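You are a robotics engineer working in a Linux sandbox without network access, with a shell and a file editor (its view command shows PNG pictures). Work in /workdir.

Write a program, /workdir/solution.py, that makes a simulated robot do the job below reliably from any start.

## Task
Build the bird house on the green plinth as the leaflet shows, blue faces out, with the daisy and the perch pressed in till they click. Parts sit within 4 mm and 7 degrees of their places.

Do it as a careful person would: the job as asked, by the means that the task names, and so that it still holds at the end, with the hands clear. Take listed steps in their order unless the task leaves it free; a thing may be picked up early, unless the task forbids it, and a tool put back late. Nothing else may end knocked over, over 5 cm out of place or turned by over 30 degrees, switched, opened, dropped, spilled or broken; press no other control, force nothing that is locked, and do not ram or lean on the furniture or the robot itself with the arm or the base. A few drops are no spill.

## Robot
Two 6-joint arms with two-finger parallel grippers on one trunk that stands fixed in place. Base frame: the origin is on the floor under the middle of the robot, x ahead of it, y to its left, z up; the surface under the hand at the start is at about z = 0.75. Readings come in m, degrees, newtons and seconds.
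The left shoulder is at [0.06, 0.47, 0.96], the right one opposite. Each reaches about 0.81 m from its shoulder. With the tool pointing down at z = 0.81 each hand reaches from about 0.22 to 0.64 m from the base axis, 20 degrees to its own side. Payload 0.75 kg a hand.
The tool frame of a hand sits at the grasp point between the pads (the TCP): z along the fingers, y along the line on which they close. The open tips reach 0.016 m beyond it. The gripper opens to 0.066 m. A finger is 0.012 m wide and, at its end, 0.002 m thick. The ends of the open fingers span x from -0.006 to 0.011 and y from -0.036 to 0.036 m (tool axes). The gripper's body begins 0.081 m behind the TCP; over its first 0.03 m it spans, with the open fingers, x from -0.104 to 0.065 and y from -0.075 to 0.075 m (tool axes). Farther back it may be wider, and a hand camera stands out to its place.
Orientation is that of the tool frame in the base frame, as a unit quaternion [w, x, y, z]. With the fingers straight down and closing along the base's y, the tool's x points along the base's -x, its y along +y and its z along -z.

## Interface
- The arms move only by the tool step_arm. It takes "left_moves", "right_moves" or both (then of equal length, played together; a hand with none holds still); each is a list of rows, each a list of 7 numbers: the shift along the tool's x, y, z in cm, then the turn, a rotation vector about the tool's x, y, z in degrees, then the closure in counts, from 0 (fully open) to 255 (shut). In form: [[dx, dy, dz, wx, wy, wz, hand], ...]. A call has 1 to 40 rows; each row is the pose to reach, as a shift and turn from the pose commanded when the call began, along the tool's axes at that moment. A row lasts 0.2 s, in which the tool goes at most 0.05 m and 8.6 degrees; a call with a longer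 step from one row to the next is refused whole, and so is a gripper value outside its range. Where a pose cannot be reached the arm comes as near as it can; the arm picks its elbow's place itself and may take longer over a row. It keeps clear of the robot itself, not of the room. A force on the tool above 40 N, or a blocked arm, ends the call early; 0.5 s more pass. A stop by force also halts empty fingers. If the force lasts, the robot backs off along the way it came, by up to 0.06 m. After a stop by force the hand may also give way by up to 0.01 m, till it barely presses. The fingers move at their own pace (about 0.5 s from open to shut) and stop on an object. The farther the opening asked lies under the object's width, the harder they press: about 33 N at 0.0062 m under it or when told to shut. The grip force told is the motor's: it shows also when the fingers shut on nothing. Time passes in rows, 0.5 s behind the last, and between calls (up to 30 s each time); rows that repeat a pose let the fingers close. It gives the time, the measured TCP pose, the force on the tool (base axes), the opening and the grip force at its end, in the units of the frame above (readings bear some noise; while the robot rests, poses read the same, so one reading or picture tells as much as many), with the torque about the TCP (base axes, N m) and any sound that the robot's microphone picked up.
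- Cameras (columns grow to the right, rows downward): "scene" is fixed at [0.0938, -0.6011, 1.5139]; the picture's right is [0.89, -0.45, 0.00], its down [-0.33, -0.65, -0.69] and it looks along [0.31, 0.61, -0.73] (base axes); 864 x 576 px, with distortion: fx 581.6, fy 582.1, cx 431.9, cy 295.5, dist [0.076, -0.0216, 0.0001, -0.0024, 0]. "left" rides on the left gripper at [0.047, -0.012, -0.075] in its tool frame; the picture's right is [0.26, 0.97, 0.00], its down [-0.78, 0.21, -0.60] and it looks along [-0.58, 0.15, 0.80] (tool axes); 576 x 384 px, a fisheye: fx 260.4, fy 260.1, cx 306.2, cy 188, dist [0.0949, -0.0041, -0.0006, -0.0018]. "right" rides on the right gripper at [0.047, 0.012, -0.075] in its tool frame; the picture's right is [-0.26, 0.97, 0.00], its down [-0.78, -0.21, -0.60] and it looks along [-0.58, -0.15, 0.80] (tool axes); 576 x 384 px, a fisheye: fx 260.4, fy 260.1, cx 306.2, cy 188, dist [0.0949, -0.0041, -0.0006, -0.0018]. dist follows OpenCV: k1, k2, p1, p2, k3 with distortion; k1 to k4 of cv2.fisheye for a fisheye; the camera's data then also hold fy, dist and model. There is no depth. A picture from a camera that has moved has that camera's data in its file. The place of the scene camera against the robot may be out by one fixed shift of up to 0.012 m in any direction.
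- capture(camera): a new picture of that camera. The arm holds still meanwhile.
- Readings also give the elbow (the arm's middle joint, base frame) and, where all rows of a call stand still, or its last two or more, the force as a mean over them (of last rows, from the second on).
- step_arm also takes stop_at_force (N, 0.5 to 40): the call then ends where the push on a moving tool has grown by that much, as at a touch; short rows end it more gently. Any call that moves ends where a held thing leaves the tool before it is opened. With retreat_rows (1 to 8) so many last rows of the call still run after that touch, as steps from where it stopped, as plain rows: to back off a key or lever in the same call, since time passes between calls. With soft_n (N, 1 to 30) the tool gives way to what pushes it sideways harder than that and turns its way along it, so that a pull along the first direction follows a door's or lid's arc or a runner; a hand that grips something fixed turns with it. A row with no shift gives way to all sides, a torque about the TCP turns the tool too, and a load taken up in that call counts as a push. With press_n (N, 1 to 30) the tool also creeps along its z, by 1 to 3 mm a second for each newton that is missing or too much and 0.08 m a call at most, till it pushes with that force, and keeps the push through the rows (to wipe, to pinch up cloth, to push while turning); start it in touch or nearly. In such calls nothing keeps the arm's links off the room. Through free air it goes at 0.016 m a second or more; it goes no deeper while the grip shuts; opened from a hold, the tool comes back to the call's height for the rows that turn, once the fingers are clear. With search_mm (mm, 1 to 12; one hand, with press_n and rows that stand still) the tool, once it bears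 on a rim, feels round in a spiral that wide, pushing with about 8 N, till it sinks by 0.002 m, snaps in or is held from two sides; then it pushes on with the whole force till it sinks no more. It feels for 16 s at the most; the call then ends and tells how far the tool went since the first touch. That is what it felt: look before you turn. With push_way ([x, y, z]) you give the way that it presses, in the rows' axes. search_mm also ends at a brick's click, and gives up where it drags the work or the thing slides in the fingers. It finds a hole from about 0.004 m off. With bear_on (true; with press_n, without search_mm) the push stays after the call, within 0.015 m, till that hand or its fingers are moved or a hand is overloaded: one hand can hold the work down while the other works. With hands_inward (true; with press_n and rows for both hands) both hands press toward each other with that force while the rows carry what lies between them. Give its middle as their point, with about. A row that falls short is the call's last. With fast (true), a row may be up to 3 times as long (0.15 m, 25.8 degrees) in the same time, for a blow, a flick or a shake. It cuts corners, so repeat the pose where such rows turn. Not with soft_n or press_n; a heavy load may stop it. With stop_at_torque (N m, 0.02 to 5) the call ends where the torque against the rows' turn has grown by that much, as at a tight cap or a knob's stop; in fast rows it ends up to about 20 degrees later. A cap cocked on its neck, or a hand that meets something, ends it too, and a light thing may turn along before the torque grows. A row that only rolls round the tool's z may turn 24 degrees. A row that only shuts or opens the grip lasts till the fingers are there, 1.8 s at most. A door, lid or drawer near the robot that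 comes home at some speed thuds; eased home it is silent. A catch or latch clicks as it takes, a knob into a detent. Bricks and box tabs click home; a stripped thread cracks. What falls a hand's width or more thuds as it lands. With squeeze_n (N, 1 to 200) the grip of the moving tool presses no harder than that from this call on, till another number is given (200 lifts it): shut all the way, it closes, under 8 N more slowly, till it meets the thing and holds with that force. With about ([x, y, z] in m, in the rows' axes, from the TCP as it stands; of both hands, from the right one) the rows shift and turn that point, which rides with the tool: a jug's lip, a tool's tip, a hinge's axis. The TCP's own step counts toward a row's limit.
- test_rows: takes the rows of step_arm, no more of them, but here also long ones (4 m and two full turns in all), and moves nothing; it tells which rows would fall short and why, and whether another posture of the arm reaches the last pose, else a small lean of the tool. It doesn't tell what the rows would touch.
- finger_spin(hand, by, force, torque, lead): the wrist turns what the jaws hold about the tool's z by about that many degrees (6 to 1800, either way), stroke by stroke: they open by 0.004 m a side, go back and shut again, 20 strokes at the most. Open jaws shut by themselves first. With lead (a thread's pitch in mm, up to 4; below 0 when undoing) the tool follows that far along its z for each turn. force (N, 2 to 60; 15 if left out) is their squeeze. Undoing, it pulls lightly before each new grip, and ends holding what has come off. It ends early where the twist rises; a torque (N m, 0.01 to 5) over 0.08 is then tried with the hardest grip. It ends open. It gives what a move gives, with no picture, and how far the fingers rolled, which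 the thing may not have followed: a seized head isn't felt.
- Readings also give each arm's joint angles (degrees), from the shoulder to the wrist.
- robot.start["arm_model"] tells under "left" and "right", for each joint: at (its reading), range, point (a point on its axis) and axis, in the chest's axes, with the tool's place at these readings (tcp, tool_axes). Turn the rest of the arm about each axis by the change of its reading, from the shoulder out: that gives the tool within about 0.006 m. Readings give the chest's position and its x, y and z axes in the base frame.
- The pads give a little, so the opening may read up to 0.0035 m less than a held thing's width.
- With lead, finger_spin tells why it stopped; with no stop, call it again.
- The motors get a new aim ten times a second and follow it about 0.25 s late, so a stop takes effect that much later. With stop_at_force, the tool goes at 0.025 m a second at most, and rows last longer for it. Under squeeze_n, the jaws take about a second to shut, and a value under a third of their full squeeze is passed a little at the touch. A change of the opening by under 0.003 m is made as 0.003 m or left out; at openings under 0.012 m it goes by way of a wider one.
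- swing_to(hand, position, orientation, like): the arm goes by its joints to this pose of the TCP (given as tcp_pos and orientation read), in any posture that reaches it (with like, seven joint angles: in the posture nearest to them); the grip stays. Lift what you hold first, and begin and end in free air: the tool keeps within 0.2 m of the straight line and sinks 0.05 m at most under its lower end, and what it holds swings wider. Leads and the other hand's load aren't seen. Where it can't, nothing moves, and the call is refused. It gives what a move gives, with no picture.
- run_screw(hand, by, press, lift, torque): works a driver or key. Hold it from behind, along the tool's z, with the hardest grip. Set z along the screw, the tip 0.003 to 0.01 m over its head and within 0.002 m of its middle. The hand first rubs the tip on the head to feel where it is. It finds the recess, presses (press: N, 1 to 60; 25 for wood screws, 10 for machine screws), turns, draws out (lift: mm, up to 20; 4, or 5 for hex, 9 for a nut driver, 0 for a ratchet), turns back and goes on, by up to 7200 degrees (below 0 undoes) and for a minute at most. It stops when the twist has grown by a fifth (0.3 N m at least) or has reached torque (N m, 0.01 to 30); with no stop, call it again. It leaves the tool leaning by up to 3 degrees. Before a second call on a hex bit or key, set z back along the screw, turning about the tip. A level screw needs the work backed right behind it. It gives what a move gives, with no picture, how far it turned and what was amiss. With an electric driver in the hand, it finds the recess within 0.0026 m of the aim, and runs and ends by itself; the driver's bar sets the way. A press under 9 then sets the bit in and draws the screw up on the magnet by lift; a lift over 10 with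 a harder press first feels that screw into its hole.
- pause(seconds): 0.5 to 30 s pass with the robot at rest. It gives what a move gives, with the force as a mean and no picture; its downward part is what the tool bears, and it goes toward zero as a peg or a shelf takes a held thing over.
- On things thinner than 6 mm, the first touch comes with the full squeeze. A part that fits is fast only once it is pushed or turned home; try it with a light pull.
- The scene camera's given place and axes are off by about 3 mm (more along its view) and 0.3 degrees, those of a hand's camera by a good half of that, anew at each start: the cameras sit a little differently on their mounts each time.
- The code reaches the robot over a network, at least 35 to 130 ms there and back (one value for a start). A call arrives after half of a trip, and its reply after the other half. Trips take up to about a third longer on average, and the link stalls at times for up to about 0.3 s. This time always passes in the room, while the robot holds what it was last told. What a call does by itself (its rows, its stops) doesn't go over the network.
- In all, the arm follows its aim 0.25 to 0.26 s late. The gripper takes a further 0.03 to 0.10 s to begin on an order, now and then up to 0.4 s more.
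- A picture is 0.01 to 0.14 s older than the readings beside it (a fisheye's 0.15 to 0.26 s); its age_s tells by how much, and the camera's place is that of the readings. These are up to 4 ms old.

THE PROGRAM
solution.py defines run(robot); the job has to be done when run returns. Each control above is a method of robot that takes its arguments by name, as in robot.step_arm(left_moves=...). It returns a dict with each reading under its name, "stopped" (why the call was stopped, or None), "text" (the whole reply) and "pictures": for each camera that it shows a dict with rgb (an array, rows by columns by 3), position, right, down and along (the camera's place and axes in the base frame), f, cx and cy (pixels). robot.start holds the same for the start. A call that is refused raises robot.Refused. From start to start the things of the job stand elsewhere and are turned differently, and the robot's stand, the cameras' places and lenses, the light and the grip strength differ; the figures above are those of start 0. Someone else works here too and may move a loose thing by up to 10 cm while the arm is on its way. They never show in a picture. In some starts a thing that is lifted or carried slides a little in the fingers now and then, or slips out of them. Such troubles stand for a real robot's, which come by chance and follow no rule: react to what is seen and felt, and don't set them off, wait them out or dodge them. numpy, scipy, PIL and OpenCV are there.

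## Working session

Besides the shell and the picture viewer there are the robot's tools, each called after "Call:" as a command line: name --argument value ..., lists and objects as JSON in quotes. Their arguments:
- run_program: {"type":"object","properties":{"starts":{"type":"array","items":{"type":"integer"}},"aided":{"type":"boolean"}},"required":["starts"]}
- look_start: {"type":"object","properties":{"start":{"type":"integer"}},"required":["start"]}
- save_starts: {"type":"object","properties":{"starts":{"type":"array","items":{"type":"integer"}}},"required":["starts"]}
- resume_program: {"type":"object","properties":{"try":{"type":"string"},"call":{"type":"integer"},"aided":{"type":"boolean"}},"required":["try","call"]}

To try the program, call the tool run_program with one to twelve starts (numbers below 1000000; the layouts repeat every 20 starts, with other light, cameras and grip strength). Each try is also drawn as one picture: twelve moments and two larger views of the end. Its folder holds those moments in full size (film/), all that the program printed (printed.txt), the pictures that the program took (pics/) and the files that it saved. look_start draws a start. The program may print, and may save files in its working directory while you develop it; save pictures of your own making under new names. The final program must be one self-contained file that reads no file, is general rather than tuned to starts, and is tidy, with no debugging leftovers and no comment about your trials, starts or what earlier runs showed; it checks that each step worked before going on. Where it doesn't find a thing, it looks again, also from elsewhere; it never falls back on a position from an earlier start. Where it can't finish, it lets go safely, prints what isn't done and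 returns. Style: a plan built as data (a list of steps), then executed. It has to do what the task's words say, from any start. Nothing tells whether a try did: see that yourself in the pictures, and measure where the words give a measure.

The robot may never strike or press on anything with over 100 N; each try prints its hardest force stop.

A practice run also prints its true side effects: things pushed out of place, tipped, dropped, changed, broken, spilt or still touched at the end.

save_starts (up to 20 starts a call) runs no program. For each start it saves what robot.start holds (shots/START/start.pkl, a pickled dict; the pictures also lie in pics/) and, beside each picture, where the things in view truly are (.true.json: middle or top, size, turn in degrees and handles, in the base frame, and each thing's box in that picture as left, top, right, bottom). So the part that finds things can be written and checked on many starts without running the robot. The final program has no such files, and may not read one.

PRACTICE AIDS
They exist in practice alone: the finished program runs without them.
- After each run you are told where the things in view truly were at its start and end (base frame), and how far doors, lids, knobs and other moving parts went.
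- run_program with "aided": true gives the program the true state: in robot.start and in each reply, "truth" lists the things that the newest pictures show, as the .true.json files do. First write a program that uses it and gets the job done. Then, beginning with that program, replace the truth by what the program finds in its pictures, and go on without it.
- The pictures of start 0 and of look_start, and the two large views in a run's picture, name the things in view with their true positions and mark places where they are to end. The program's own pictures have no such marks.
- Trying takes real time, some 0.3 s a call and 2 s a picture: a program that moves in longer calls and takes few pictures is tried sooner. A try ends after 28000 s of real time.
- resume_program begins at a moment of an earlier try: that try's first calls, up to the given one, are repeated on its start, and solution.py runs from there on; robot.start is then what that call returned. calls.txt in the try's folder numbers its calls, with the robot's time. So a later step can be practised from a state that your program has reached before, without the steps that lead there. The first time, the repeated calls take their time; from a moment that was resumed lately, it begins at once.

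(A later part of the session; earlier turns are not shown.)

```bash
cd /workdir && cat src/76* src/78* src/79*
```

```text
# ------------------------------------------------------------------------------------ choosing grips

STANDOFFS = np.array([0.045, 0.06, 0.075, 0.09])
BRUSH = -2 * MM
# Costs: of passing a part to the other hand, and of trying again by a grip that has failed.
HAND_OVER, SETBACK = 3.0, 4.0
SNAPPING = ("perch", "daisy")
TIP = np.array([4, 0, 11]) * MM
NOTCH = turn(Z, 22.5 * DEG)[:3, 0]
HALVES = QUARTERS[::2]
SYMMETRIES = {"fence": HALVES, "roof": HALVES, "daisy": turn(Z, np.arange(8) * 45 * DEG), "perch": turn(Z, np.arange(24) * 15 * DEG)}


@dataclass
class Grip:
    """A hand's pose in a part's frame and the part's width there, or a stack of such.

    With the opening the fingers clear the part, and backed by the standoff they are free of it.
    """
    pose: np.ndarray
    width: np.ndarray
    opening: np.ndarray
    standoff: np.ndarray
    cost: np.ndarray

    def __getitem__(self, index):
        return Grip(*(field[index] for field in vars(self).values()))

    def backed(self, way):
        return self.pose @ shift(np.multiply.outer(way, -Z))

    def alike(self, kind):
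        """The grips that a part's symmetry makes of this one, along a last axis."""
        poses = SYMMETRIES.get(kind, SAME[None]) @ self.pose[..., None, :, :]
        return Grip(poses, *(np.multiply.outer(v, np.ones(poses.shape[-3])) for v in list(vars(self).values())[1:]))


def pinches(width, closing, approach, points, leans, cost=0.0, pad=PAD, slack=14):
    """The fields of the grips that put the pads on points (mm), leaning about the line on which they close."""
    found = []
    for point, lean, y in product(points, leans, (closing, -closing)):
        z = turn(closing, lean * DEG)[:3, :3] @ approach
        T = pose(np.c_[np.cross(y, z), y, z], np.array(point) * MM) @ shift(-pad)
        found.append((T, width * MM, min((width + slack) * MM, WIDEST), STANDOFFS[0], cost))
    return found


def workable(kind, found):
    """The grips in which only the pads come near the part: a row for each, with those that are alike."""
    grips, part = Grip(*map(np.array, zip(*found))), [(SHAPES[kind], SAME)]

    def finger_gaps(way):
        across = np.outer(grips.opening / 2, Y)
        return clearance([(finger, grips.backed(way) @ shift(side * across)) for finger, side in zip(FINGERS, (1, -1))], part)

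    grips.standoff = STANDOFFS[sum(finger_gaps(way) < 12 * MM for way in STANDOFFS[:-1])]
    palms = [(draw_palm(side), grips.pose) for side in (1, -1)]
    return grips[(finger_gaps(0) > 1.5 * MM) & (clearance(palms, part) > 6 * MM)].alike(kind)


def panel_grips(top, sides):
    found = pinches(6, Y, -Z, top, range(-75, 76, 15))
    for side in (1, -1):
        found += pinches(6, Y, -side * X, [(side * x, 0, z) for x, z in sides], range(-40, 41, 20), 0.5)
    return found


GABLE_GRIPS = panel_grips([(0, 0, 132), (22, 0, 112), (-22, 0, 112)], [(28, 40), (28, 70)])
GRIPS = {kind: workable(kind, found) for kind, found in {
    "post": [grip for axis in (X, Y) for z, cost in ((50, 0), (75, 0.1), (100, 0.6))
             for grip in pinches(22, axis, -Z, [(0, 0, z)], range(-105, 106, 15), cost)],
    "wall": panel_grips([(0, 0, 80), (18, 0, 82), (-18, 0, 82)], [(28, 35), (28, 60)]),
    "plain gable": GABLE_GRIPS,
    "drilled gable": GABLE_GRIPS,
    "fence": pinches(60, X, -Z, [(0, 0, 44)], range(-90, 91, 10))[::2]
             + pinches(6, Y, -Z, [(-8, 0, 46), (8, 0, 46)], range(-70, 71, 10), 3, slack=10)[::2]
             + pinches(6, Y, -Z, [(-24, 0, 46), (24, 0, 46)], range(-70, 71, 10), 5, slack=10)[::2]
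             + pinches(6, Y, -X, [(20, 0, 12)], (0, 30, 60, 90), 1, slack=10)
             + pinches(60, X, Y, [(0, -2.5, z) for z in (10, 28, 46)], (-10, 0, 10), 2, TIP),
    "daisy": pinches(49, NOTCH, -Z, [(0, 0, 14.5)], range(-60, 61, 10), 0, TIP, 12)[::2]
             + pinches(49, NOTCH, Z, [(0, 0, 7.5)], (-20, 0, 20), 0, TIP, 12)[::2],
    "perch": pinches(11.2, X, -Z, [(0, 0, 18), (0, 0, 27)], range(-120, -39, 10), 0, TIP, 8)
             + pinches(16, X, -Z, [(0, 0, 42)], range(-120, 1, 15), 6, TIP, 7)
             + pinches(49, Z, -Y, [(0, 0, 24.5)], [0], 1.5, TIP, 8),
    "roof": [grip for y, cost in ((0, 0), (18, 0.6), (36, 2))
             for grip in pinches(14, X, -Z, [(0, y, 84)], range(-75, 76, 15), cost, TIP)]
            + [grip for x, y, cost in ((64, 0, 4), (64, 30, 5), (64, -30, 5), (64, 58, 8), (64, -58, 8), (45, 56, 8), (45, -56, 8))
               for grip in pinches(5, unit(X + Z), unit(Z - X), [(x, y, 78.5 - x)], range(-135, 136, 15), cost)],
}.items()}


def rising(T, *heights):
    """A part's poses as it moves along its own z."""
    return T @ shift(np.outer(heights, Z))


def lifting(part):
    return shift(np.outer([0.002, 0.03], Z)) @ part.pose()


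def holding_costs(fixtures, arm, grips, track):
    """What it costs to take or leave a part at the first pose of a track, and to move it along the track."""
    flat = grips[grips.width > 0]
    coming = [track[0] @ flat.backed(way) for way in (flat.standoff, flat.standoff / 2)]
    joints = arm.linkage.solve(np.array([*coming, *(T @ flat.pose for T in track)]))
    steps = np.nan_to_num(np.abs(np.diff(joints, axis=0)), nan=np.pi).max((0, 2))
    costs = np.where(steps < 50 * DEG, strain(joints).max(0) + 2 * steps, np.inf)
    gaps = np.full(len(costs), FAR)
    for stage in np.roll(joints, -2, 0):
        able = np.nonzero(np.isfinite(costs) & (gaps > BRUSH))[0]
        gaps[able] = np.minimum(gaps[able], Passage(arm, fixtures, flat.opening[able]).gaps(stage[able]))
    tightness = 4 * np.exp(-gaps.clip(BRUSH) / 0.004) + 2 * np.exp(-gaps.clip(BRUSH) / 0.0012)
    return np.where(gaps > BRUSH, costs + tightness, np.inf).reshape(grips.width.shape)


def taking_costs(giver, given, taker, grips, needs):
    """What it costs to take a part out of a hand by each grip, added to the needs of its row. The dear rows come last."""
    held = [giver.linkage.hand_pieces(given.backed(way), given.opening) for way in (0, 0.02)]
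    cheap = needs < needs.min() + 4
    for rows in (cheap, ~cheap & np.isfinite(needs)):
        gaps = np.where(rows[:, None], FAR, 0 * grips.width)
        for share, pieces in ((0, held[0]), (0.4, held[0]), (1, held[0]), (0, held[1])):
            able = gaps > 4 * MM
            hands = taker.linkage.hand_pieces(grips[able].backed(share * grips.standoff[able]), grips.opening[able])
            gaps[able] = np.minimum(gaps[able], clearance(hands, pieces, 4 * MM))
        if (gaps > 4 * MM).any():
            break
    return HAND_OVER + needs[:, None] + np.where(gaps > 4 * MM, 6 * np.exp(-gaps.clip(0) / 0.008), np.inf)


def meeting(scene, part, arms, grips):
    """The cost and pose of a part in the air where two arms can have it by their grips."""
    dice, count = scene.dice, 6000
    places = dice.uniform([0.32, -0.15, 0.9], [0.48, 0.15, 1.15], (count, 3))
    poses = pose(Rotation.random(count, dice).as_matrix(), places) @ shift(-part.shape.middle)
    joints = np.array([[arm.linkage.solve(poses @ grip.backed(way)) for way in (0, grip.standoff)] for arm, grip in zip(arms, grips)])
    steps = np.nan_to_num(np.abs(joints[:, 0] - joints[:, 1]), nan=np.pi).max((0, 2))
    costs = strain(joints).max(1).sum(0) + np.where(steps < 30 * DEG, 2 * steps, np.inf)
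    costs += 4 * (places[:, 2] - 1) + 8 * part.shape.size * (1 - poses[:, 2, 2])
    best, fixtures = np.argsort(costs)[:min(40, np.isfinite(costs).sum())], scene.fixtures(part)
    for arm, grip, stages in zip(arms, grips, joints):
        for stage in stages:
            best = best[Passage(arm, fixtures, grip.opening, (part.shape, inverse(grip.pose))).gaps(stage[best]) > 0.022]
    return (costs[best[0]], poses[best[0]]) if len(best) else (np.inf, None)


@dataclass
class Way:
    """How a part gets to its seat: one arm holds it so, and may have to pass it to the other."""
    cost: float
    part: Thing = None
    arm: Arm = None
    grip: Grip = None
    next_grip: Grip = None
    meeting: np.ndarray = None
    symmetry: np.ndarray = None


def cheaper(*ways):
    return min(ways, key=lambda way: way.cost)


def fitting_costs(scene, arm, part, grips, track):
    """What it costs to fit a part by each grip. A push fit needs more room, and an arm that pushes along its reach."""
    costs = holding_costs(scene.fixtures(part), arm, grips, track) + grips.cost
    reach = unit((track[0, :3, 3] - arm.linkage.shoulder) * [1, 1, 0])
    return 2 * costs + 12 * (1 + reach @ track[0, :3, 2]) ** 2 if part.kind in SNAPPING else costs


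def seating_needs(scene, part, track):
    """For each arm, the cost of fitting a part by each row of its grips."""
    return {arm: fitting_costs(scene, arm, part, GRIPS[part.kind], track).min(1) for arm in scene.arms}


def passing(scene, offers, needs, best):
    """The best of a given way and those that go on from offers by a hand-over. Needs are each arm's costs by rows of grips."""
    for offer in sorted(offers, key=lambda offer: offer.cost + needs[scene.other(offer.arm)].min())[:40]:
        grips, taker = GRIPS[offer.part.kind], scene.other(offer.arm)
        if offer.cost + HAND_OVER + needs[taker].min() >= best.cost - 1.5:
            break
        costs = offer.cost + taking_costs(offer.arm, offer.grip, taker, grips, needs[taker])
        for index in np.c_[np.unravel_index(np.argsort(costs, None)[:8], costs.shape)]:
            cost, grip = costs[tuple(index)], grips[tuple(index)]
            if cost < best.cost - 1:
                awkward, T = meeting(scene, offer.part, (offer.arm, taker), (offer.grip, grip))
                best = cheaper(best, replace(offer, cost=cost + awkward / 2, next_grip=grip, meeting=T))
    return best


def with_hand_overs(scene, offers, needs, best):
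    """The best of a given way, those with one hand-over, and those where the other hand gives the part back."""
    best = passing(scene, offers, needs, best)
    if offers and best.cost > cheaper(*offers).cost + 3 * HAND_OVER + 3:
        grips, arm = GRIPS[offers[0].part.kind], cheaper(*offers).arm
        helper = scene.other(arm)
        back = [taking_costs(helper, grips[row, 0], arm, grips, needs[arm]).min() for row in range(len(grips.width))]
        best = passing(scene, offers, {arm: needs[arm] + np.inf, helper: back + grips.cost[:, 0] / 2 + 1}, best)
    return best


def way_from_hand(scene, arm, track):
    """The best way for a held part to get to the seat where a track begins."""
    part = arm.load
    offer = Way(0, part, arm, replace(arm.grip, pose=inverse(part.local)))
    alike = offer.grip.alike(part.kind)
    costs = fitting_costs(scene, arm, part, alike, track)
    direct = replace(offer, cost=costs.min(), symmetry=alike.pose[costs.argmin()] @ part.local)
    if direct.cost < 3 * HAND_OVER:
        return direct
    return with_hand_overs(scene, [offer], seating_needs(scene, part, track), direct)


def way_from_table(scene, parts, track):
    """The best way for one of several like parts to get to the seat where a track begins."""
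    grips, best, offers = GRIPS[parts[0].kind], Way(np.inf), []
    needs = seating_needs(scene, parts[0], track)
    for part, arm in product(parts, scene.arms):
        costs = holding_costs(scene.fixtures(part), arm, grips, lifting(part))
        for index in zip(*np.nonzero(np.isfinite(costs))):
            best = cheaper(best, Way(costs[index] + needs[arm][index[0]], part, arm, grips[index]))
            offers.append(Way(costs[index] + grips.cost[index] / 2, part, arm, grips[index]))
    return with_hand_overs(scene, offers, needs, best)
# ----------------------------------------------------------------------------------- handling parts

def sight_of(scene, arm, part):
    """Takes a picture that has to show a part about where it is thought to be."""
    if not shown(scene.observe([arm], [part]), part):
        raise Missing(part)


def pinch(scene, arm, part, grip):
    """Closes in on a part, correcting by sight, and shuts the fingers on it."""
    scene.open_hand(arm, grip.opening)
    scene.go(arm, arm.linkage.solve(part.pose() @ grip.backed(grip.standoff)))
    for way, within in ((0.022, 2 * MM), (0, 1.2 * MM)):
        sight_of(scene, arm, part)
        arm.move(part.pose() @ grip.backed(way), 0.01, within)
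    arm.grip = replace(grip, cost=float(grip.cost))
    arm.set_opening(0)
    if abs(arm.opening + PAD_GIVE - grip.width) > 2.5 * MM:
        raise Missing(part)


def load(arm, part):
    """Notes that a part now goes with a hand. The pads set it midway between them, and square to them."""
    pads, gripped = arm.hand.pose() @ shift(PAD), arm.grip.pose @ shift(PAD)
    astray = twist(inverse(pads) @ part.pose() @ gripped) * [1, 0, 1, 0, 1, 0]
    part.put(arm.hand, pads @ motion(astray) @ inverse(gripped), spread([1.5, 0.7, 1.5], [0.8, 2, 0.8]), pads)
    arm.load = part


def let_go(arm):
    """Takes the strain out of the arm, opens the fingers and backs away."""
    arm.ease()
    arm.set_opening(arm.grip.opening)
    way, arm.load, arm.grip = arm.grip.standoff, None, None
    arm.move(arm.hand.pose() @ shift(-way * Z), 0.01)


def take(scene, arm, part, grip):
    pinch(scene, arm, part, grip)
    part.homes = [Seat(part.parent, part.local)]
    load(arm, part)


def lose(scene, arm):
    """Notes that a hand's part has dropped."""
    part, arm.load = arm.load, None
    part.put(scene.table, part.pose(), spread(1, 1))
    part.known = False
    let_go(arm)


def left_behind(scene, part, photo, margin):
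    """Whether a picture shows a held part about as plainly where it was taken from as in the hand."""
    sights = [photo.sight(scene.in_sight(part))]
    home, held = (evidence(part.shape, T, spread(1, 2), sights)[0] for T in (part.homes[0].pose(), part.pose()))
    return home > max(4 - margin, held - margin)


def check_hold(scene, arm):
    """Looks from several sides at a part that may have slid in the fingers, or even back to where it stood."""
    part, watcher, before = arm.load, scene.other(arm), []
    for doubt in (2, 5, 10):
        part.unsettle(doubt)
        before.append(scene.face(watcher, part.middle(), 0.1 + part.shape.size, [part], before, steep=0))
        photos = scene.observe([watcher, arm], [part])
        if left_behind(scene, part, photos[0], 0.7):
            return lose(scene, arm)
        if all(photo.shows(part) for photo in photos):
            return


def pick_up(scene, way):
    arm, part = way.arm, way.part
    take(scene, arm, part, way.grip)
    arm.move(shift(0.03 * Z) @ arm.hand.pose(), 0.008)
    photo, = scene.observe([arm], [part])
    if not shown([photo], part) or left_behind(scene, part, photo, 2):
        check_hold(scene, arm)
    if not arm.load:
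        raise Trouble(f"the {part.kind} did not come up with the hand")


def hand_over(scene, way):
    giver, taker, part = way.arm, scene.other(way.arm), way.part
    scene.go(giver, giver.linkage.solve(way.meeting @ inverse(part.local)))
    pinch(scene, taker, part, way.next_grip)
    load(taker, part)
    let_go(giver)
    sight_of(scene, taker, part)
    scene.park(giver)
# -------------------------------------------------------------------------------- turning the plinth
# The arms are stiff along their reach and soft across it. So the plinth is first turned till the
# house's front looks toward the arm that will press the daisy in.

FRONT = at(0, -35, 26)
FRAMEWORK = [("post", at(-50, 65, 6, -90)), ("post", at(50, 65, 6, 180)), ("post", at(-50, -35, 6)), ("post", at(50, -35, 6, 90)),
             ("wall", at(-50, 15, 26, -90)), ("wall", at(50, 15, 26, 90)),
             ("plain gable", at(0, 65, 26, 180)), ("drilled gable", FRONT)]
PERCH_HOLE, DAISY_HOLE = at(0, 2, 25) @ UPRIGHT, at(0, 2, 70) @ UPRIGHT
FENCE_SEATS = [at(*slot, 6) for slot in SLOTS]
SOCKET_GRIPS = Grip(*map(np.array, zip(*pinches(34, X, -Z, [(np.sign(x) * 78, y, 22) for x, y in SOCKETS], range(-20, 21, 10), 0, TIP))))


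def on_table(scene, x, y, yaws):
    return shift([x, y, scene.table.pose()[2, 3]]) @ turn(Z, yaws)


def turning(start, end):
    """Headings in short steps, the shorter way round."""
    angle = wrapped(end - start)
    return start + np.linspace(0, angle, int(abs(angle) / (7 * DEG)) + 2)


def front_costs(staying, arm, stand, kind, seat):
    """What it costs to fit a part at the front by each row of its grips, with the house at some stand."""
    house = [(SHAPES[kind], stand @ place) for kind, place in (("plinth", SAME), *FRAMEWORK)]
    track = rising(stand @ seat, 0, FITS[kind].depth * MM + 0.012)
    return (holding_costs(staying + house, arm, GRIPS[kind], track) + GRIPS[kind].cost).min(1)


def best_stand(scene):
    """The pose of the plinth that suits the work best, even if it is missed a little, among those that it can be turned to."""
    (plinth,), (daisy,), boards = scene.all("plinth"), scene.all("daisy"), scene.all("left board") + scene.all("right board")
    arm, stands = scene.arms[int(daisy.middle()[1] < plinth.middle()[1])], []
    things = [thing for thing in scene.things if thing.known and thing is not plinth]
    around = [(thing.shape, thing.pose()) for thing in things]
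    staying = scene.fixtures(plinth, daisy, *(thing for thing in things if thing.kind in dict(FRAMEWORK)))
    picks = holding_costs(scene.fixtures(daisy), arm, GRIPS["daisy"], lifting(daisy)).min(1).clip(0, 3 * HAND_OVER)
    x0, y0, _ = np.mean([board.middle() for board in boards], axis=0)
    for x, askew in product(x0 + np.arange(-0.06, 0.07, 0.02), np.arange(-30, 46, 15) * DEG):
        yaw = np.arctan2(*([x, y0, 0] - arm.linkage.shoulder)[1::-1]) - 90 * DEG + askew
        ys, yaws = y0 + np.arange(-0.04, 0.04, 0.003), turning(heading(plinth.pose()), yaw)
        sweeps = np.array([shift(4 * MM * Z) @ on_table(scene, x, y, yaws) for y in ys])
        gaps = clearance([(plinth.shape, sweeps.reshape(-1, 4, 4))], around, -FAR).reshape(len(ys), -1)
        rooms = (np.exp(-gaps.min(1) / 0.004) + 2 * np.exp(-gaps[:, -1] / 0.006)) / 2
        T = on_table(scene, x, ys[rooms.argmin()], yaw)
        pressing = sum((pick + front_costs(staying, arm, T, kind, FRONT @ hole)).min()
                       for kind, hole, pick in (("daisy", DAISY_HOLE, picks), ("perch", PERCH_HOLE, 0)))
        fencing = sum(min(front_costs(staying, arm, shift(miss * X) @ T, "fence", seat).min(), 12)
                      for seat, miss in product(FENCE_SEATS, (-0.012, 0.012))) / 2
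        stands.append((pressing + fencing + rooms.min() + (askew / (25 * DEG)) ** 2 + 25 * abs(x - 0.365), T))
    return min(stands, key=lambda stand: stand[0])[1]


def stroke(scene, plinth, track):
    """An arm, a grip, and as much of a track as the arm can slide the plinth along."""
    for strokes in range(1, 5):
        part = track[:len(track) // strokes + 1]
        costs = np.array([holding_costs(scene.fixtures(plinth), arm, SOCKET_GRIPS, part) for arm in scene.arms])
        costs += 3 * (1 + SOCKET_GRIPS.pose[:, 2, 2]) ** 0.5
        if costs.min() < 2.5 + strokes:
            i, k = np.unravel_index(costs.argmin(), costs.shape)
            return scene.arms[i], SOCKET_GRIPS[k], part
    raise Trouble("neither hand can move the plinth")


def drag(arm, track):
    """Slides the load along a track. The soft waist is led by as much as it lags."""
    lead = np.zeros(6)
    for joints in arm.linkage.solve(track @ inverse(arm.load.local)):
        lead[0] = np.clip(lead[0] + 0.7 * arm.follow(joints[None], lead, relax=False)[0], -4 * DEG, 4 * DEG)


def turn_plinth(scene):
    (plinth,), goal = scene.all("plinth"), best_stand(scene)
    for _ in range(7):
        review(scene)
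        start = plinth.pose()
        way, angle = apart(start, goal)
        if way < 0.012 and angle < 6 * DEG:
            return
        turns = on_table(scene, *goal[:2, 3], turning(heading(start), heading(goal)))
        arm, grip, track = stroke(scene, plinth, np.r_[[start], between(start, turns[0], int(way / 0.01) + 1), turns])
        take(scene, arm, plinth, grip)
        try:
            drag(arm, track[1:])
        finally:
            set_down(scene, plinth, plinth.pose())
            let_go(arm)
        for thing in scene.things:
            if thing.parent is scene.table:
                thing.loosen(SLIDE, axes_of(thing.shape, thing.pose()))
        sight_of(scene, arm, plinth)
        look_round(scene, plinth.middle(), 0.3, 2, [plinth], arm, doubtful=[plinth])
    raise Trouble("the plinth does not come round")
```

```bash
cd /workdir && cat src/80* src/82*
```

```text
# ------------------------------------------------------------------------------------ fitting parts
# The arms are less exact than the fits. So a part goes in tilted, one corner first: that corner is
# pushed into the opening's corner, and the part is then wiggled upright.

@dataclass
class Fit:
    """How a kind of part enters its opening. Pairs are along the part's x and y, in millimetres and degrees."""
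    depth: float
    corner: tuple
    tilt: tuple
    inset: tuple
    sink: float
    wiggle: float
    sideways: float = 1.0
    grooved: bool = False


FITS = {
    "post": Fit(20, (11, 11), (8, 8), (3.5, 3.5), 2.6, 2),
    "wall": Fit(95, (43, 3), (0, 12), (0, 2.2), 1.0, 1, grooved=True),
    "plain gable": Fit(95, (43, 3), (3, 12), (1, 2.2), 1.0, 1, grooved=True),
    "drilled gable": Fit(95, (43, 3), (3, 12), (1, 2.2), 1.0, 1, grooved=True),
    "fence": Fit(20, (30, 3), (5, 12), (3, 2.2), 0.9, 1.5),
    "perch": Fit(5, (2.8, 2.8), (9, 9), (2.7, 2.7), 3, 3, 2),
    "daisy": Fit(5, (9.2, 9.2), (5, 5), (2.7, 2.7), 3.5, 3, 2),
    "roof": Fit(6, (50, 50), (0, 0), (0, 0), 5, 0.5),
}


def measure(scene, arm, seat, part):
    """Looks anew at the house, a seat's base and a part, with both cameras."""
    plinth, = scene.all("plinth")
    for thing in [plinth, *(thing for thing in scene.things if thing.parent is plinth)]:
        thing.sink_back()
        thing.unsettle()
    if part is arm.load:
        part.unsettle(np.clip(length(part.local[:3, 3] - PAD) / 0.05, 0.3, 1))
    photos = scene.observe(scene.arms, [seat.base, part])
    for things in ([seat.base, *scene.riders(seat.base)], [part]):
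        if not shown(photos, *things):
            raise Missing(things[0])


@dataclass
class Seat:
    """Where a part belongs on another thing."""
    base: Thing
    local: np.ndarray

    def pose(self):
        return self.base.pose() @ self.local

    def error(self, part):
        """How far a part's middle is from its place here, and by what angle it is turned."""
        T = self.pose()
        if part.kind in SNAPPING:
            return apart(T, part.pose())[0], length(T[:3, 2] - part.pose()[:3, 2])
        ways, angles = apart(T @ SYMMETRIES.get(part.kind, SAME[None]), part.pose(), part.shape.middle)
        return ways[angles.argmin()], angles.min()

    def withdraw(self, arm):
        """Draws a held part straight back if it is in this seat or close before it."""
        place, clear = (inverse(self.pose()) @ arm.load.pose())[:3, 3], FITS[arm.load.kind].depth * MM + 0.025
        if length(place[:2]) < 0.02 and -0.02 < place[2] < clear - 0.005:
            arm.move(shift((clear - place[2]) * self.pose()[:3, 2]) @ arm.hand.pose(), 0.008)


class Entry:
    """The way of a held part into its seat, by one of its corners. Heights count from the seat."""

    def __init__(self, arm, seat, sides):
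        self.arm, self.part, self.seat = arm, arm.load, seat
        self.fit = fit = FITS[self.part.kind]
        self.sides, self.rim = np.array([*sides, 0]), fit.depth * MM
        self.corner, self.inset = (self.sides * [*pair, 0] * MM for pair in (fit.corner, fit.inset))
        self.tilt = self.sides * [*fit.tilt, 0] * DEG
        # Posts give way to a push along a panel, and its far edge would then miss its groove.
        self.firm = Y if fit.grooved else X + Y

    def target(self, height, tilt=0.0, inset=0.0, yaw=0.0):
        return (self.seat.pose() @ shift(height * Z - inset * self.inset)
                @ turn(np.cross(Z, tilt * self.tilt), 1, self.corner) @ turn(Z, yaw * DEG, self.corner))

    def heights(self):
        """How high the leading corner and the opposite one are."""
        return carry(inverse(self.target(0)) @ self.part.pose(), np.array([self.corner, -self.corner]))[:, 2]

    def offset(self):
        """How far the part's end is off the opening's axis."""
        return length((inverse(self.target(0)) @ self.part.pose())[:2, 3])

    def inside(self):
        return self.heights().max() < self.rim - 1.5 * MM and self.offset() < (8 if self.fit.grooved else 6) * MM

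    def joints(self, poses):
        return self.arm.linkage.solve(np.array(poses) @ inverse(self.part.local))

    def postures(self):
        return self.joints([self.target(self.rim + 0.015, 1, 1), self.target(self.rim, 1),
                            self.target(self.rim), self.target(self.rim / 2), self.target(0)])

    def press(self, poses, sideways, down):
        force = self.firm * np.sign(self.tilt) * sideways - down * Z
        self.arm.press(poses, self.target(0)[:3, :3] @ force)

    def wiggle(self, start, end, tilts, sideways, down):
        yaws = self.fit.wiggle * np.array([0.5, 1, 0.5, -0.3, -1, -0.5, 0.3, 0])
        heights, tilts = np.linspace(start, end, 9)[1:], np.linspace(*tilts, 9)[1:]
        self.press([self.target(h, tilt * self.firm, 0, yaw) for h, tilt, yaw in zip(heights, tilts, yaws)], sideways, down)

    def hover(self):
        arm, grip = self.arm, inverse(self.part.local)
        if self.heights().min() < self.rim + 3 * MM:
            rise = self.target(0)[:3, 2] * (self.rim + 6 * MM - self.heights().min())
            arm.move(shift(rise) @ arm.hand.pose(), 0.005)
        arm.move(self.target(self.rim + 4 * MM, 1, 1) @ grip, 0.005, 1.2 * MM, carry(self.part.local, self.corner[None])[0])

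    def enter(self):
        floor = self.rim - self.fit.sink * MM
        for down in (1, 3, 5):
            self.press(between(self.part.pose(), self.target(floor, 1, 1), 3), 0, down)
            if self.heights()[0] < floor + 0.6 * MM:
                break
        if self.fit.grooved:
            self.press(between(self.part.pose(), self.target(floor, Y, Y - X), 4), 0, 1)
        for tilts in ((1, 1), (1, 0.66), (0.66, 0.33), (0.33, 0), (0, 0)):
            floor = max(0, min(floor, self.heights()[0] - MM))
            self.wiggle(floor, floor, tilts, self.fit.sideways, 1)

    def rock(self):
        """Leans a panel to and fro with its posts, so that an edge that rides on a groove's lip drops in."""
        height = self.heights().mean()
        leans = np.array([1, 2, 3, 3, 2, 0.5, -1, -2, -3, -3, -2, -1, 0]) * DEG
        self.press([self.target(height) @ turn(X, lean, -(height + 0.012) * Z) for lean in leans], 0, 0)

    def push_down(self, end):
        stalls = 0
        while self.heights()[0] > end + 0.8 * MM and stalls < 3:
            height = self.heights()[0]
            step = min(height - end, np.clip(0.7 * (self.rim - height), 0.003, 0.012))
            if stalls:
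                self.wiggle(height, height - min(step, 0.003), (0, 0), 0, 1 + 3 * stalls)
            else:
                self.press([self.target(h) for h in np.linspace(height, height - step, 4)[1:]], 0, 2)
            stalls = stalls + 1 if height - self.heights()[0] < 0.3 * min(step, 0.004) else 0

    def push_home(self):
        if self.fit.grooved:
            self.push_down(0.038)
            self.rock()
        self.push_down(0)
        self.arm.ease()


def entries(scene, arm, seat):
    """The ways by which the held part can go in, the handiest first.

    A round part leads with its upper rim: the gable then rides up on it and centres itself.
    """
    options = [(sides, 0) for sides in product((1, -1), repeat=2)]
    if arm.load.kind in SNAPPING:
        up = np.arctan2(*seat.pose()[2, 1::-1]) / DEG
        options = [(arc(0, 0, np.sqrt(2), [up + angle])[0], abs(angle) / 30) for angle in (0, 20, -20, 60, -60, 120, -120, 180)]
    room, ways = Passage(arm, scene.fixtures(), arm.opening), []
    for sides, cost in options:
        postures = (way := Entry(arm, seat, sides)).postures()
        ways.append((cost + strain(postures).max() + 4 * np.exp(-room.gaps(postures[:2]).min().clip(-0.1) / 0.004), way))
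    ways.sort(key=lambda way: way[0])
    if ways[0][0] > 50:
        raise Trouble(f"the {arm.load.kind} cannot be tilted over its place")
    return [way for cost, way in ways if cost < ways[0][0] + 1.5]


def approach(scene, entry):
    """Brings the held part before its opening."""
    if entry.offset() > 0.012 or entry.heights().min() > entry.rim + 0.03:
        scene.go(entry.arm, entry.joints([entry.target(entry.rim + 0.02, 1, 1)])[0])


def swept(ways):
    """The room that the working arm needs for these entries."""
    arm = ways[0].arm
    room = [piece for way in ways for joints in way.postures() for piece in arm.linkage.pieces(joints, arm.grip.opening)[:5]]
    return room + [(arm.load.shape, ways[0].target(height)) for height in (0, ways[0].rim + 0.015)]


def watch(scene, ways, before):
    """Brings the free hand's camera to the opening, out of the working arm's way, and looks."""
    entry, arm = ways[0], ways[0].arm
    corners = level(rectangle(0, 0, *np.multiply(entry.fit.corner, 2) + 2), -1) * MM
    places = carry(np.array([entry.target(entry.rim + 3 * MM), entry.part.pose()]), corners).reshape(-1, 3)
    distance = 0.11 + 2 * length(entry.corner)
    before.append(scene.face(scene.other(arm), places.mean(0), distance, [entry.part], before, places, swept(ways), steep=0))
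    measure(scene, arm, entry.seat, entry.part)


def insert(scene, arm, seat):
    """Works the held part into its seat on the plinth.

    A part that sticks deep in is let go, to be taken anew: a pull on it would lift the house.
    """
    before = []
    arm.load.homes.append(seat)
    approach(scene, entries(scene, arm, seat)[0])
    for attempt in range(10):
        if attempt % 3 == 0:
            watch(scene, entries(scene, arm, seat), before)
        ways = entries(scene, arm, seat)
        entry = ways[attempt % len(ways)]
        stuck = entry.inside() and attempt and attempt % 2 == 0
        if stuck and entry.heights().max() < entry.rim - 0.025:
            return
        if stuck or not entry.inside():
            entry.hover()
            entry.enter()
            arm.ease()
            measure(scene, arm, seat, arm.load)
        if entry.inside():
            entry.push_home()
            measure(scene, arm, seat, arm.load)
            if max(entry.heights().mean(), entry.offset()) < (3.8 if attempt else 3) * MM:
                return
    raise Trouble(f"the {arm.load.kind} does not go in")


def leave(scene, arm, seat):
    """Lets go of a part in its seat, and sees that it stays."""
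    part = arm.load
    M = inverse(seat.pose()) @ part.pose()
    spin, fall = (heading(M), 0) if part.kind in SNAPPING else (0, max(M[2, 3] - 2 * MM, 0) / 2)
    part.put(seat.base, seat.pose() @ shift(fall * Z) @ turn(Z, spin), spread([0.5, 0.5, 0.5 + fall / MM], [0.7, 0.7, 3 if spin else 0.7]))
    part.rest = seat.local
    let_go(arm)
    measure(scene, arm, seat, part)
# ---------------------------------------------------------------------------------------- push fits
# The house is too light to stand against the push. So the free hand takes a gable by its top, bears
# down on it and pushes back.

PUSHES = range(6, 31, 3)


def counter(push):
    """The force of the steadying hand against a push."""
    return -24 * Z - 0.45 * push


def steadying(scene, ways):
    """A gable, and a grip by which the free hand can hold it while the other works on these entries.

    The robot keeps the arms' commands apart, and these lie well beyond the hands when they push.
    """
    arm, holder, hole = ways[0].arm, scene.other(ways[0].arm), ways[0].target(0)
    push, joints = -24 * hole[:3, 2], ways[0].joints([hole])[0]
    give = arm.give(joints, push, hole[:3, 3])
    reserved = [piece for share in (0, 0.5, 1) for piece in arm.linkage.pieces(joints + share * give, arm.opening)[:5]]
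    needed, options = swept(ways), []
    for gable in scene.all("drilled gable") + scene.all("plain gable"):
        grips = GRIPS[gable.kind]
        costs = holding_costs(scene.fixtures(gable), holder, grips, gable.pose()[None]) + grips.cost
        for index in zip(*np.nonzero(np.isfinite(costs))):
            grip = grips[index]
            hands = gable.pose() @ rising(grip.pose, 0, -grip.standoff)
            joints = holder.linkage.solve(hands)
            pushing = joints[0] + holder.give(joints[0], counter(push), hands[0, :3, 3])
            if Passage(holder, needed, grip.opening).gaps(joints).min() > 0.01:
                gap = Passage(holder, reserved, grip.width).gaps(np.array([joints[0], pushing])).min()
                options.append((costs[index] + 6 * np.exp(-gap / 0.012), gable, grip))
    if not options:
        raise Trouble(f"the {holder.name} hand finds no place to hold the house")
    return min(options, key=lambda option: option[0])[1:]


def press_home(scene, entry):
    """Pushes harder step by step, till the part clicks or skids."""
    arm, holder, heard = entry.arm, scene.other(entry.arm), scene.clicks
    way, start = -entry.target(0)[:3, 2], entry.part.pose()

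    def push(force):
        holder.bear(counter(force * way))
        arm.press([entry.part.pose() @ shift(-MM * Z)] * 2, force * way)

    for force in PUSHES:
        push(force)
        moved = (inverse(start) @ entry.part.pose())[:3, 3]
        if scene.clicks > heard or moved[2] < -0.022 or length(moved[:2]) > 0.005:
            break
    push(force / 3)


def try_entry(scene, entry):
    """Brings the part into its hole and presses, while the other hand holds the house."""
    arm, holder, (plinth,) = entry.arm, scene.other(entry.arm), scene.all("plinth")
    holder.bear(counter(-PUSHES[0] * entry.target(0)[:3, 2]))
    measure(scene, arm, entry.seat, entry.part)
    stand = holder.hand.pose() @ shift(PAD)
    with suppress(Trouble):
        entry.hover()
        entry.enter()
        if entry.offset() < 6 * MM:
            press_home(scene, entry)
    arm.ease()
    slid = (holder.hand.pose() @ shift(PAD) - stand)[:3, 3] * [1, 1, 0]
    plinth.put(scene.table, shift(slid) @ plinth.pose(), SLIDE)


def press_in(scene, arm, seat):
    """Presses the held part into its hole in the gable till it is heard to click."""
    before, heard = [], scene.clicks
    approach(scene, entries(scene, arm, seat)[0])
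    for _ in range(2):
        for _ in range(2):
            watch(scene, entries(scene, arm, seat), before)
        ways = entries(scene, arm, seat)
        ways[0].hover()
        pinch(scene, scene.other(arm), *steadying(scene, ways))
        for entry in (ways * 3)[:3]:
            if scene.clicks == heard:
                try_entry(scene, entry)
        let_go(scene.other(arm))
        if scene.clicks > heard:
            return
    raise Trouble(f"the {arm.load.kind} does not click in")
```

```bash
cd /workdir && cat src/85* src/90*
```

```text
# ------------------------------------------------------------------------------------ after a mishap

def is_there(scene, thing):
    """Whether a thing shows near its place, seen from several sides."""
    thing.agreement = 1.0
    thing.unsettle(2)
    photos = look_round(scene, thing.middle(), 0.12 + 1.5 * thing.shape.size, 3, [thing], doubtful=[thing])
    return sum(photo.shows(thing) for photo in photos) >= 2


def hunt(scene, thing, centre, reach):
    """Searches for a thing, with all that sits in it, and keeps the arms above wherever it may be."""
    riders = scene.riders(thing)
    laden = thing.shape.joined([(rider.shape, inverse(thing.pose()) @ rider.pose()) for rider in riders])
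    side = 2 * (reach + thing.shape.size) / MM
    room = Shape(500).block(rectangle(*centre[:2] / MM, side, side), 0, 10 + laden.skin[:, 2].max() / MM).done()
    scene.unseen = [(room, scene.table.pose())]
    for rider in riders:
        rider.known = False
    try:
        locate(scene, thing, centre, reach, shape=laden)
    finally:
        scene.unseen = []
    for rider in riders:
        rider.known = True


def find_again(scene, thing):
    """Finds a thing that has dropped, or that has been moved, alone or with what it sits in."""
    if thing.known:
        if is_there(scene, thing):
            return
        for base in thing.bases()[:1]:
            if not is_there(scene, base):
                hunt(scene, base, base.middle(), 0.13)
            if is_there(scene, thing) or thing.kind in SNAPPING:
                return
    while thing.homes:
        home, last = thing.homes.pop(), thing.pose()
        thing.put(home.base, home.pose(), spread(1, 2))
        if is_there(scene, thing):
            return
        thing.put(scene.table, last, spread(1, 1))
    hunt(scene, thing, thing.middle(), max(0.13, thing.middle()[2] - TABLE_HEIGHT))


def review(scene):
    """Looks again for the loose things that the latest pictures do not bear out."""
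    for thing in scene.things:
        if thing.known and thing.parent is scene.table and thing.agreement < 0.5:
            find_again(scene, thing)


def recover(scene, trouble):
    """Frees the hands of what they should not hold, and finds what has moved or fallen."""
    lost = [trouble.thing] if isinstance(trouble, Missing) else []
    for arm in scene.arms:
        if arm.load and arm.empty():
            lose(scene, arm)
        elif arm.load in lost:
            check_hold(scene, arm)
        elif arm.grip and not arm.load:
            let_go(arm)
    for thing in dict.fromkeys(lost + [thing for thing in scene.things if thing.parent and not thing.known]):
        if all(thing is not arm.load for arm in scene.arms):
            find_again(scene, thing)


def put_down(scene, arm):
    """Lowers a held part till it touches: where it was taken from if that can be reached, else on a free spot."""
    part = arm.load
    ways = ground(scene, part, WORKPLACE, (0.15, 0.45), 0.03) - foot(part.shape, part.pose())
    poses = np.r_[[part.homes[0].pose()], shift(ways[np.argsort(length(ways))]) @ part.pose()]
    joints = arm.linkage.solve(shift(0.035 * Z) @ poses @ inverse(part.local))
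    scene.park(scene.other(arm))
    scene.go(arm, joints[np.isfinite(strain(joints)) & (scene.passage(arm).gaps(joints) > 3 * MM)][0])
    arm.send(arm.line(shift(-0.04 * Z) @ arm.hand.pose()), stop_at_force=8)


def stand_back(scene):
    """Puts down what is still held, and draws both hands away."""
    for arm in sorted(scene.arms, key=lambda arm: arm.load is not None):
        with suppress(*MISHAPS):
            if arm.load:
                put_down(scene, arm)
        with suppress(*MISHAPS):
            if arm.grip:
                let_go(arm)
    for arm in scene.arms * 2:
        with suppress(*MISHAPS):
            scene.park(arm)
# ------------------------------------------------------------------------------------------ the job

@dataclass(eq=False)
class Chore:
    """A step that prepares the work."""
    name: str
    work: object

    def holds(self, scene):
        return True

    def do(self, scene):
        self.work(scene)


@dataclass(eq=False)
class Mount:
    """A step that brings a part of some kind to its place on a base, by some way of fitting."""
    kind: str
    base: str
    place: np.ndarray
    fitting: object

    @property
    def name(self):
        return f"fit a {self.kind} to the {self.base}"

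    def seat(self, scene):
        return Seat(scene.all(self.base)[0], self.place)

    def occupant(self, scene, way, angle):
        """The part that is in the seat, within a distance and an angle."""
        seat = self.seat(scene)
        parts = [part for part in scene.all(self.kind) if part.known and part.parent is seat.base]
        return next((part for part in parts if np.less(seat.error(part), (way, angle)).all()), None)

    def holds(self, scene):
        return self.occupant(scene, 3.2 * MM, 5.5 * DEG) is not None

    def fetch(self, scene, seat):
        """Gets a part into the hand that will fit it. One that is partly in its seat is taken there."""
        depth, grips = FITS[self.kind].depth * MM, GRIPS[self.kind]
        track, part = rising(seat.pose(), 0, depth / 2, depth + 0.012), self.occupant(scene, depth + 0.01, 12 * DEG)
        if part and not scene.holder():
            costs = np.array([holding_costs(scene.fixtures(part), arm, grips, part.pose()[None]) for arm in scene.arms]) + grips.cost
            side, *index = np.unravel_index(costs.argmin(), costs.shape)
            if costs.min() == np.inf:
                raise Trouble(f"no hand can get at the {self.kind}")
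            take(scene, scene.arms[side], part, grips[tuple(index)])
        elif not scene.holder():
            fitted = [step.occupant(scene, 0.02, 12 * DEG) for step in PLAN if isinstance(step, Mount)]
            loose = [part for part in scene.all(self.kind) if part.known and part not in fitted]
            if not loose:
                raise Trouble(f"the {self.kind} is lost")
            way = way_from_table(scene, loose, track)
            if way.part is None:
                raise Trouble(f"no hand can take the {self.kind}")
            pick_up(scene, way)
        for _ in range(5):
            way = way_from_hand(scene, scene.holder(), track)
            if way.cost == np.inf:
                break
            if way.next_grip is None:
                return way
            seat.withdraw(way.arm)
            hand_over(scene, way)
        raise Trouble(f"the hands find no grip that suits the {self.kind}")

    def do(self, scene):
        seat, part = self.seat(scene), self.occupant(scene, 0.02, 12 * DEG)
        if part and is_there(scene, part) and (self.holds(scene) or self.kind in SNAPPING):
            return
        way = self.fetch(scene, seat)
        seat.local = seat.local @ way.symmetry
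        way.arm.grip.cost += SETBACK
        self.fitting(scene, way.arm, seat)
        leave(scene, way.arm, seat)


PLAN = [
    Chore("find the parts", survey),
    Chore("turn the plinth", turn_plinth),
    *(Mount(kind, "plinth", place, insert) for kind, place in FRAMEWORK),
    Mount("perch", "drilled gable", PERCH_HOLE, press_in),
    Mount("daisy", "drilled gable", DAISY_HOLE, press_in),
    *(Mount("fence", "plinth", place, insert) for place in FENCE_SEATS),
    Mount("roof", "plinth", at(0, 15, 108.5), insert),
]
TRIES = 6


def execute(scene, done):
    """Works through the plan. A step is tried anew if it fails, or if its part is later seen out of place."""
    tries, step = dict.fromkeys(PLAN, 0), None
    while left := [step for step in PLAN if step not in done or (tries[step] < TRIES and not step.holds(scene))]:
        step = step if step and scene.holder() else left[0]
        if tries[step] == TRIES:
            return
        tries[step] += 1
        try:
            if not scene.holder():
                review(scene)
            step.do(scene)
            done.add(step)
        except MISHAPS as trouble:
            print(f"{step.name}: {trouble}")
            for _ in range(3):
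                try:
                    recover(scene, trouble)
                    break
                except MISHAPS as again:
                    print(f"while recovering: {again}")


def run(robot):
    scene, done = Scene(robot), set()
    try:
        execute(scene, done)
    finally:
        stand_back(scene)
    left = [step.name for step in PLAN if step not in done or not step.holds(scene)]
    print(f"Not done: {'; '.join(left)}." if left else "The bird house is built.")
```

```bash
cd /workdir && awk 'length>120' solution.py | wc -l; awk 'length>130' solution.py | wc -l; cat go.sh; cat dev/full.py; cat build.py; python -m pyflakes solution.py 2>&1 | head
```

```text
35
10
#!/bin/bash
# go.sh [STOP]  |  go.sh RUNDIRPREFIX CALL [STOP] : whole run from the start / from a saved state, stopping before step STOP
if [ -z "$2" ]; then v="None,${1:-99}"; else v="'$(ls -d /workdir/runs/$1*)/state$2.pkl',${3:-99}"; fi
sed -i "s#^STATE,STOP_=.*#STATE,STOP_=$v#" /workdir/dev/full.py
cd /workdir && ./build.py dev full && python3 -c "
import sys; sys.path.insert(0,'dev'); import full"
from dbg import *
STATE,STOP_=None,99
def run(robot): whole(robot,STATE,STOP_)
#!/usr/bin/env python3
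# build.py            -> dev/core.py only
# build.py final      -> solution.py = core
# build.py dev NAME   -> solution.py = stub that runs dev/NAME.py
import sys, glob
text = "\n\n".join(open(f).read().strip("\n") + "\n" for f in sorted(glob.glob("/workdir/src/*.py")))
open("/workdir/dev/core.py", "w").write(text)
if sys.argv[1:] == ["final"]:
    open("/workdir/solution.py", "w").write(text)
elif sys.argv[1:2] == ["dev"]:
    open("/workdir/solution.py", "w").write(f"import sys; sys.path.insert(0,'/workdir/dev')\nfrom {sys.argv[2]} import run\n")
print(text.count("\n"), "lines")
python3.13: No module named pyflakes
```

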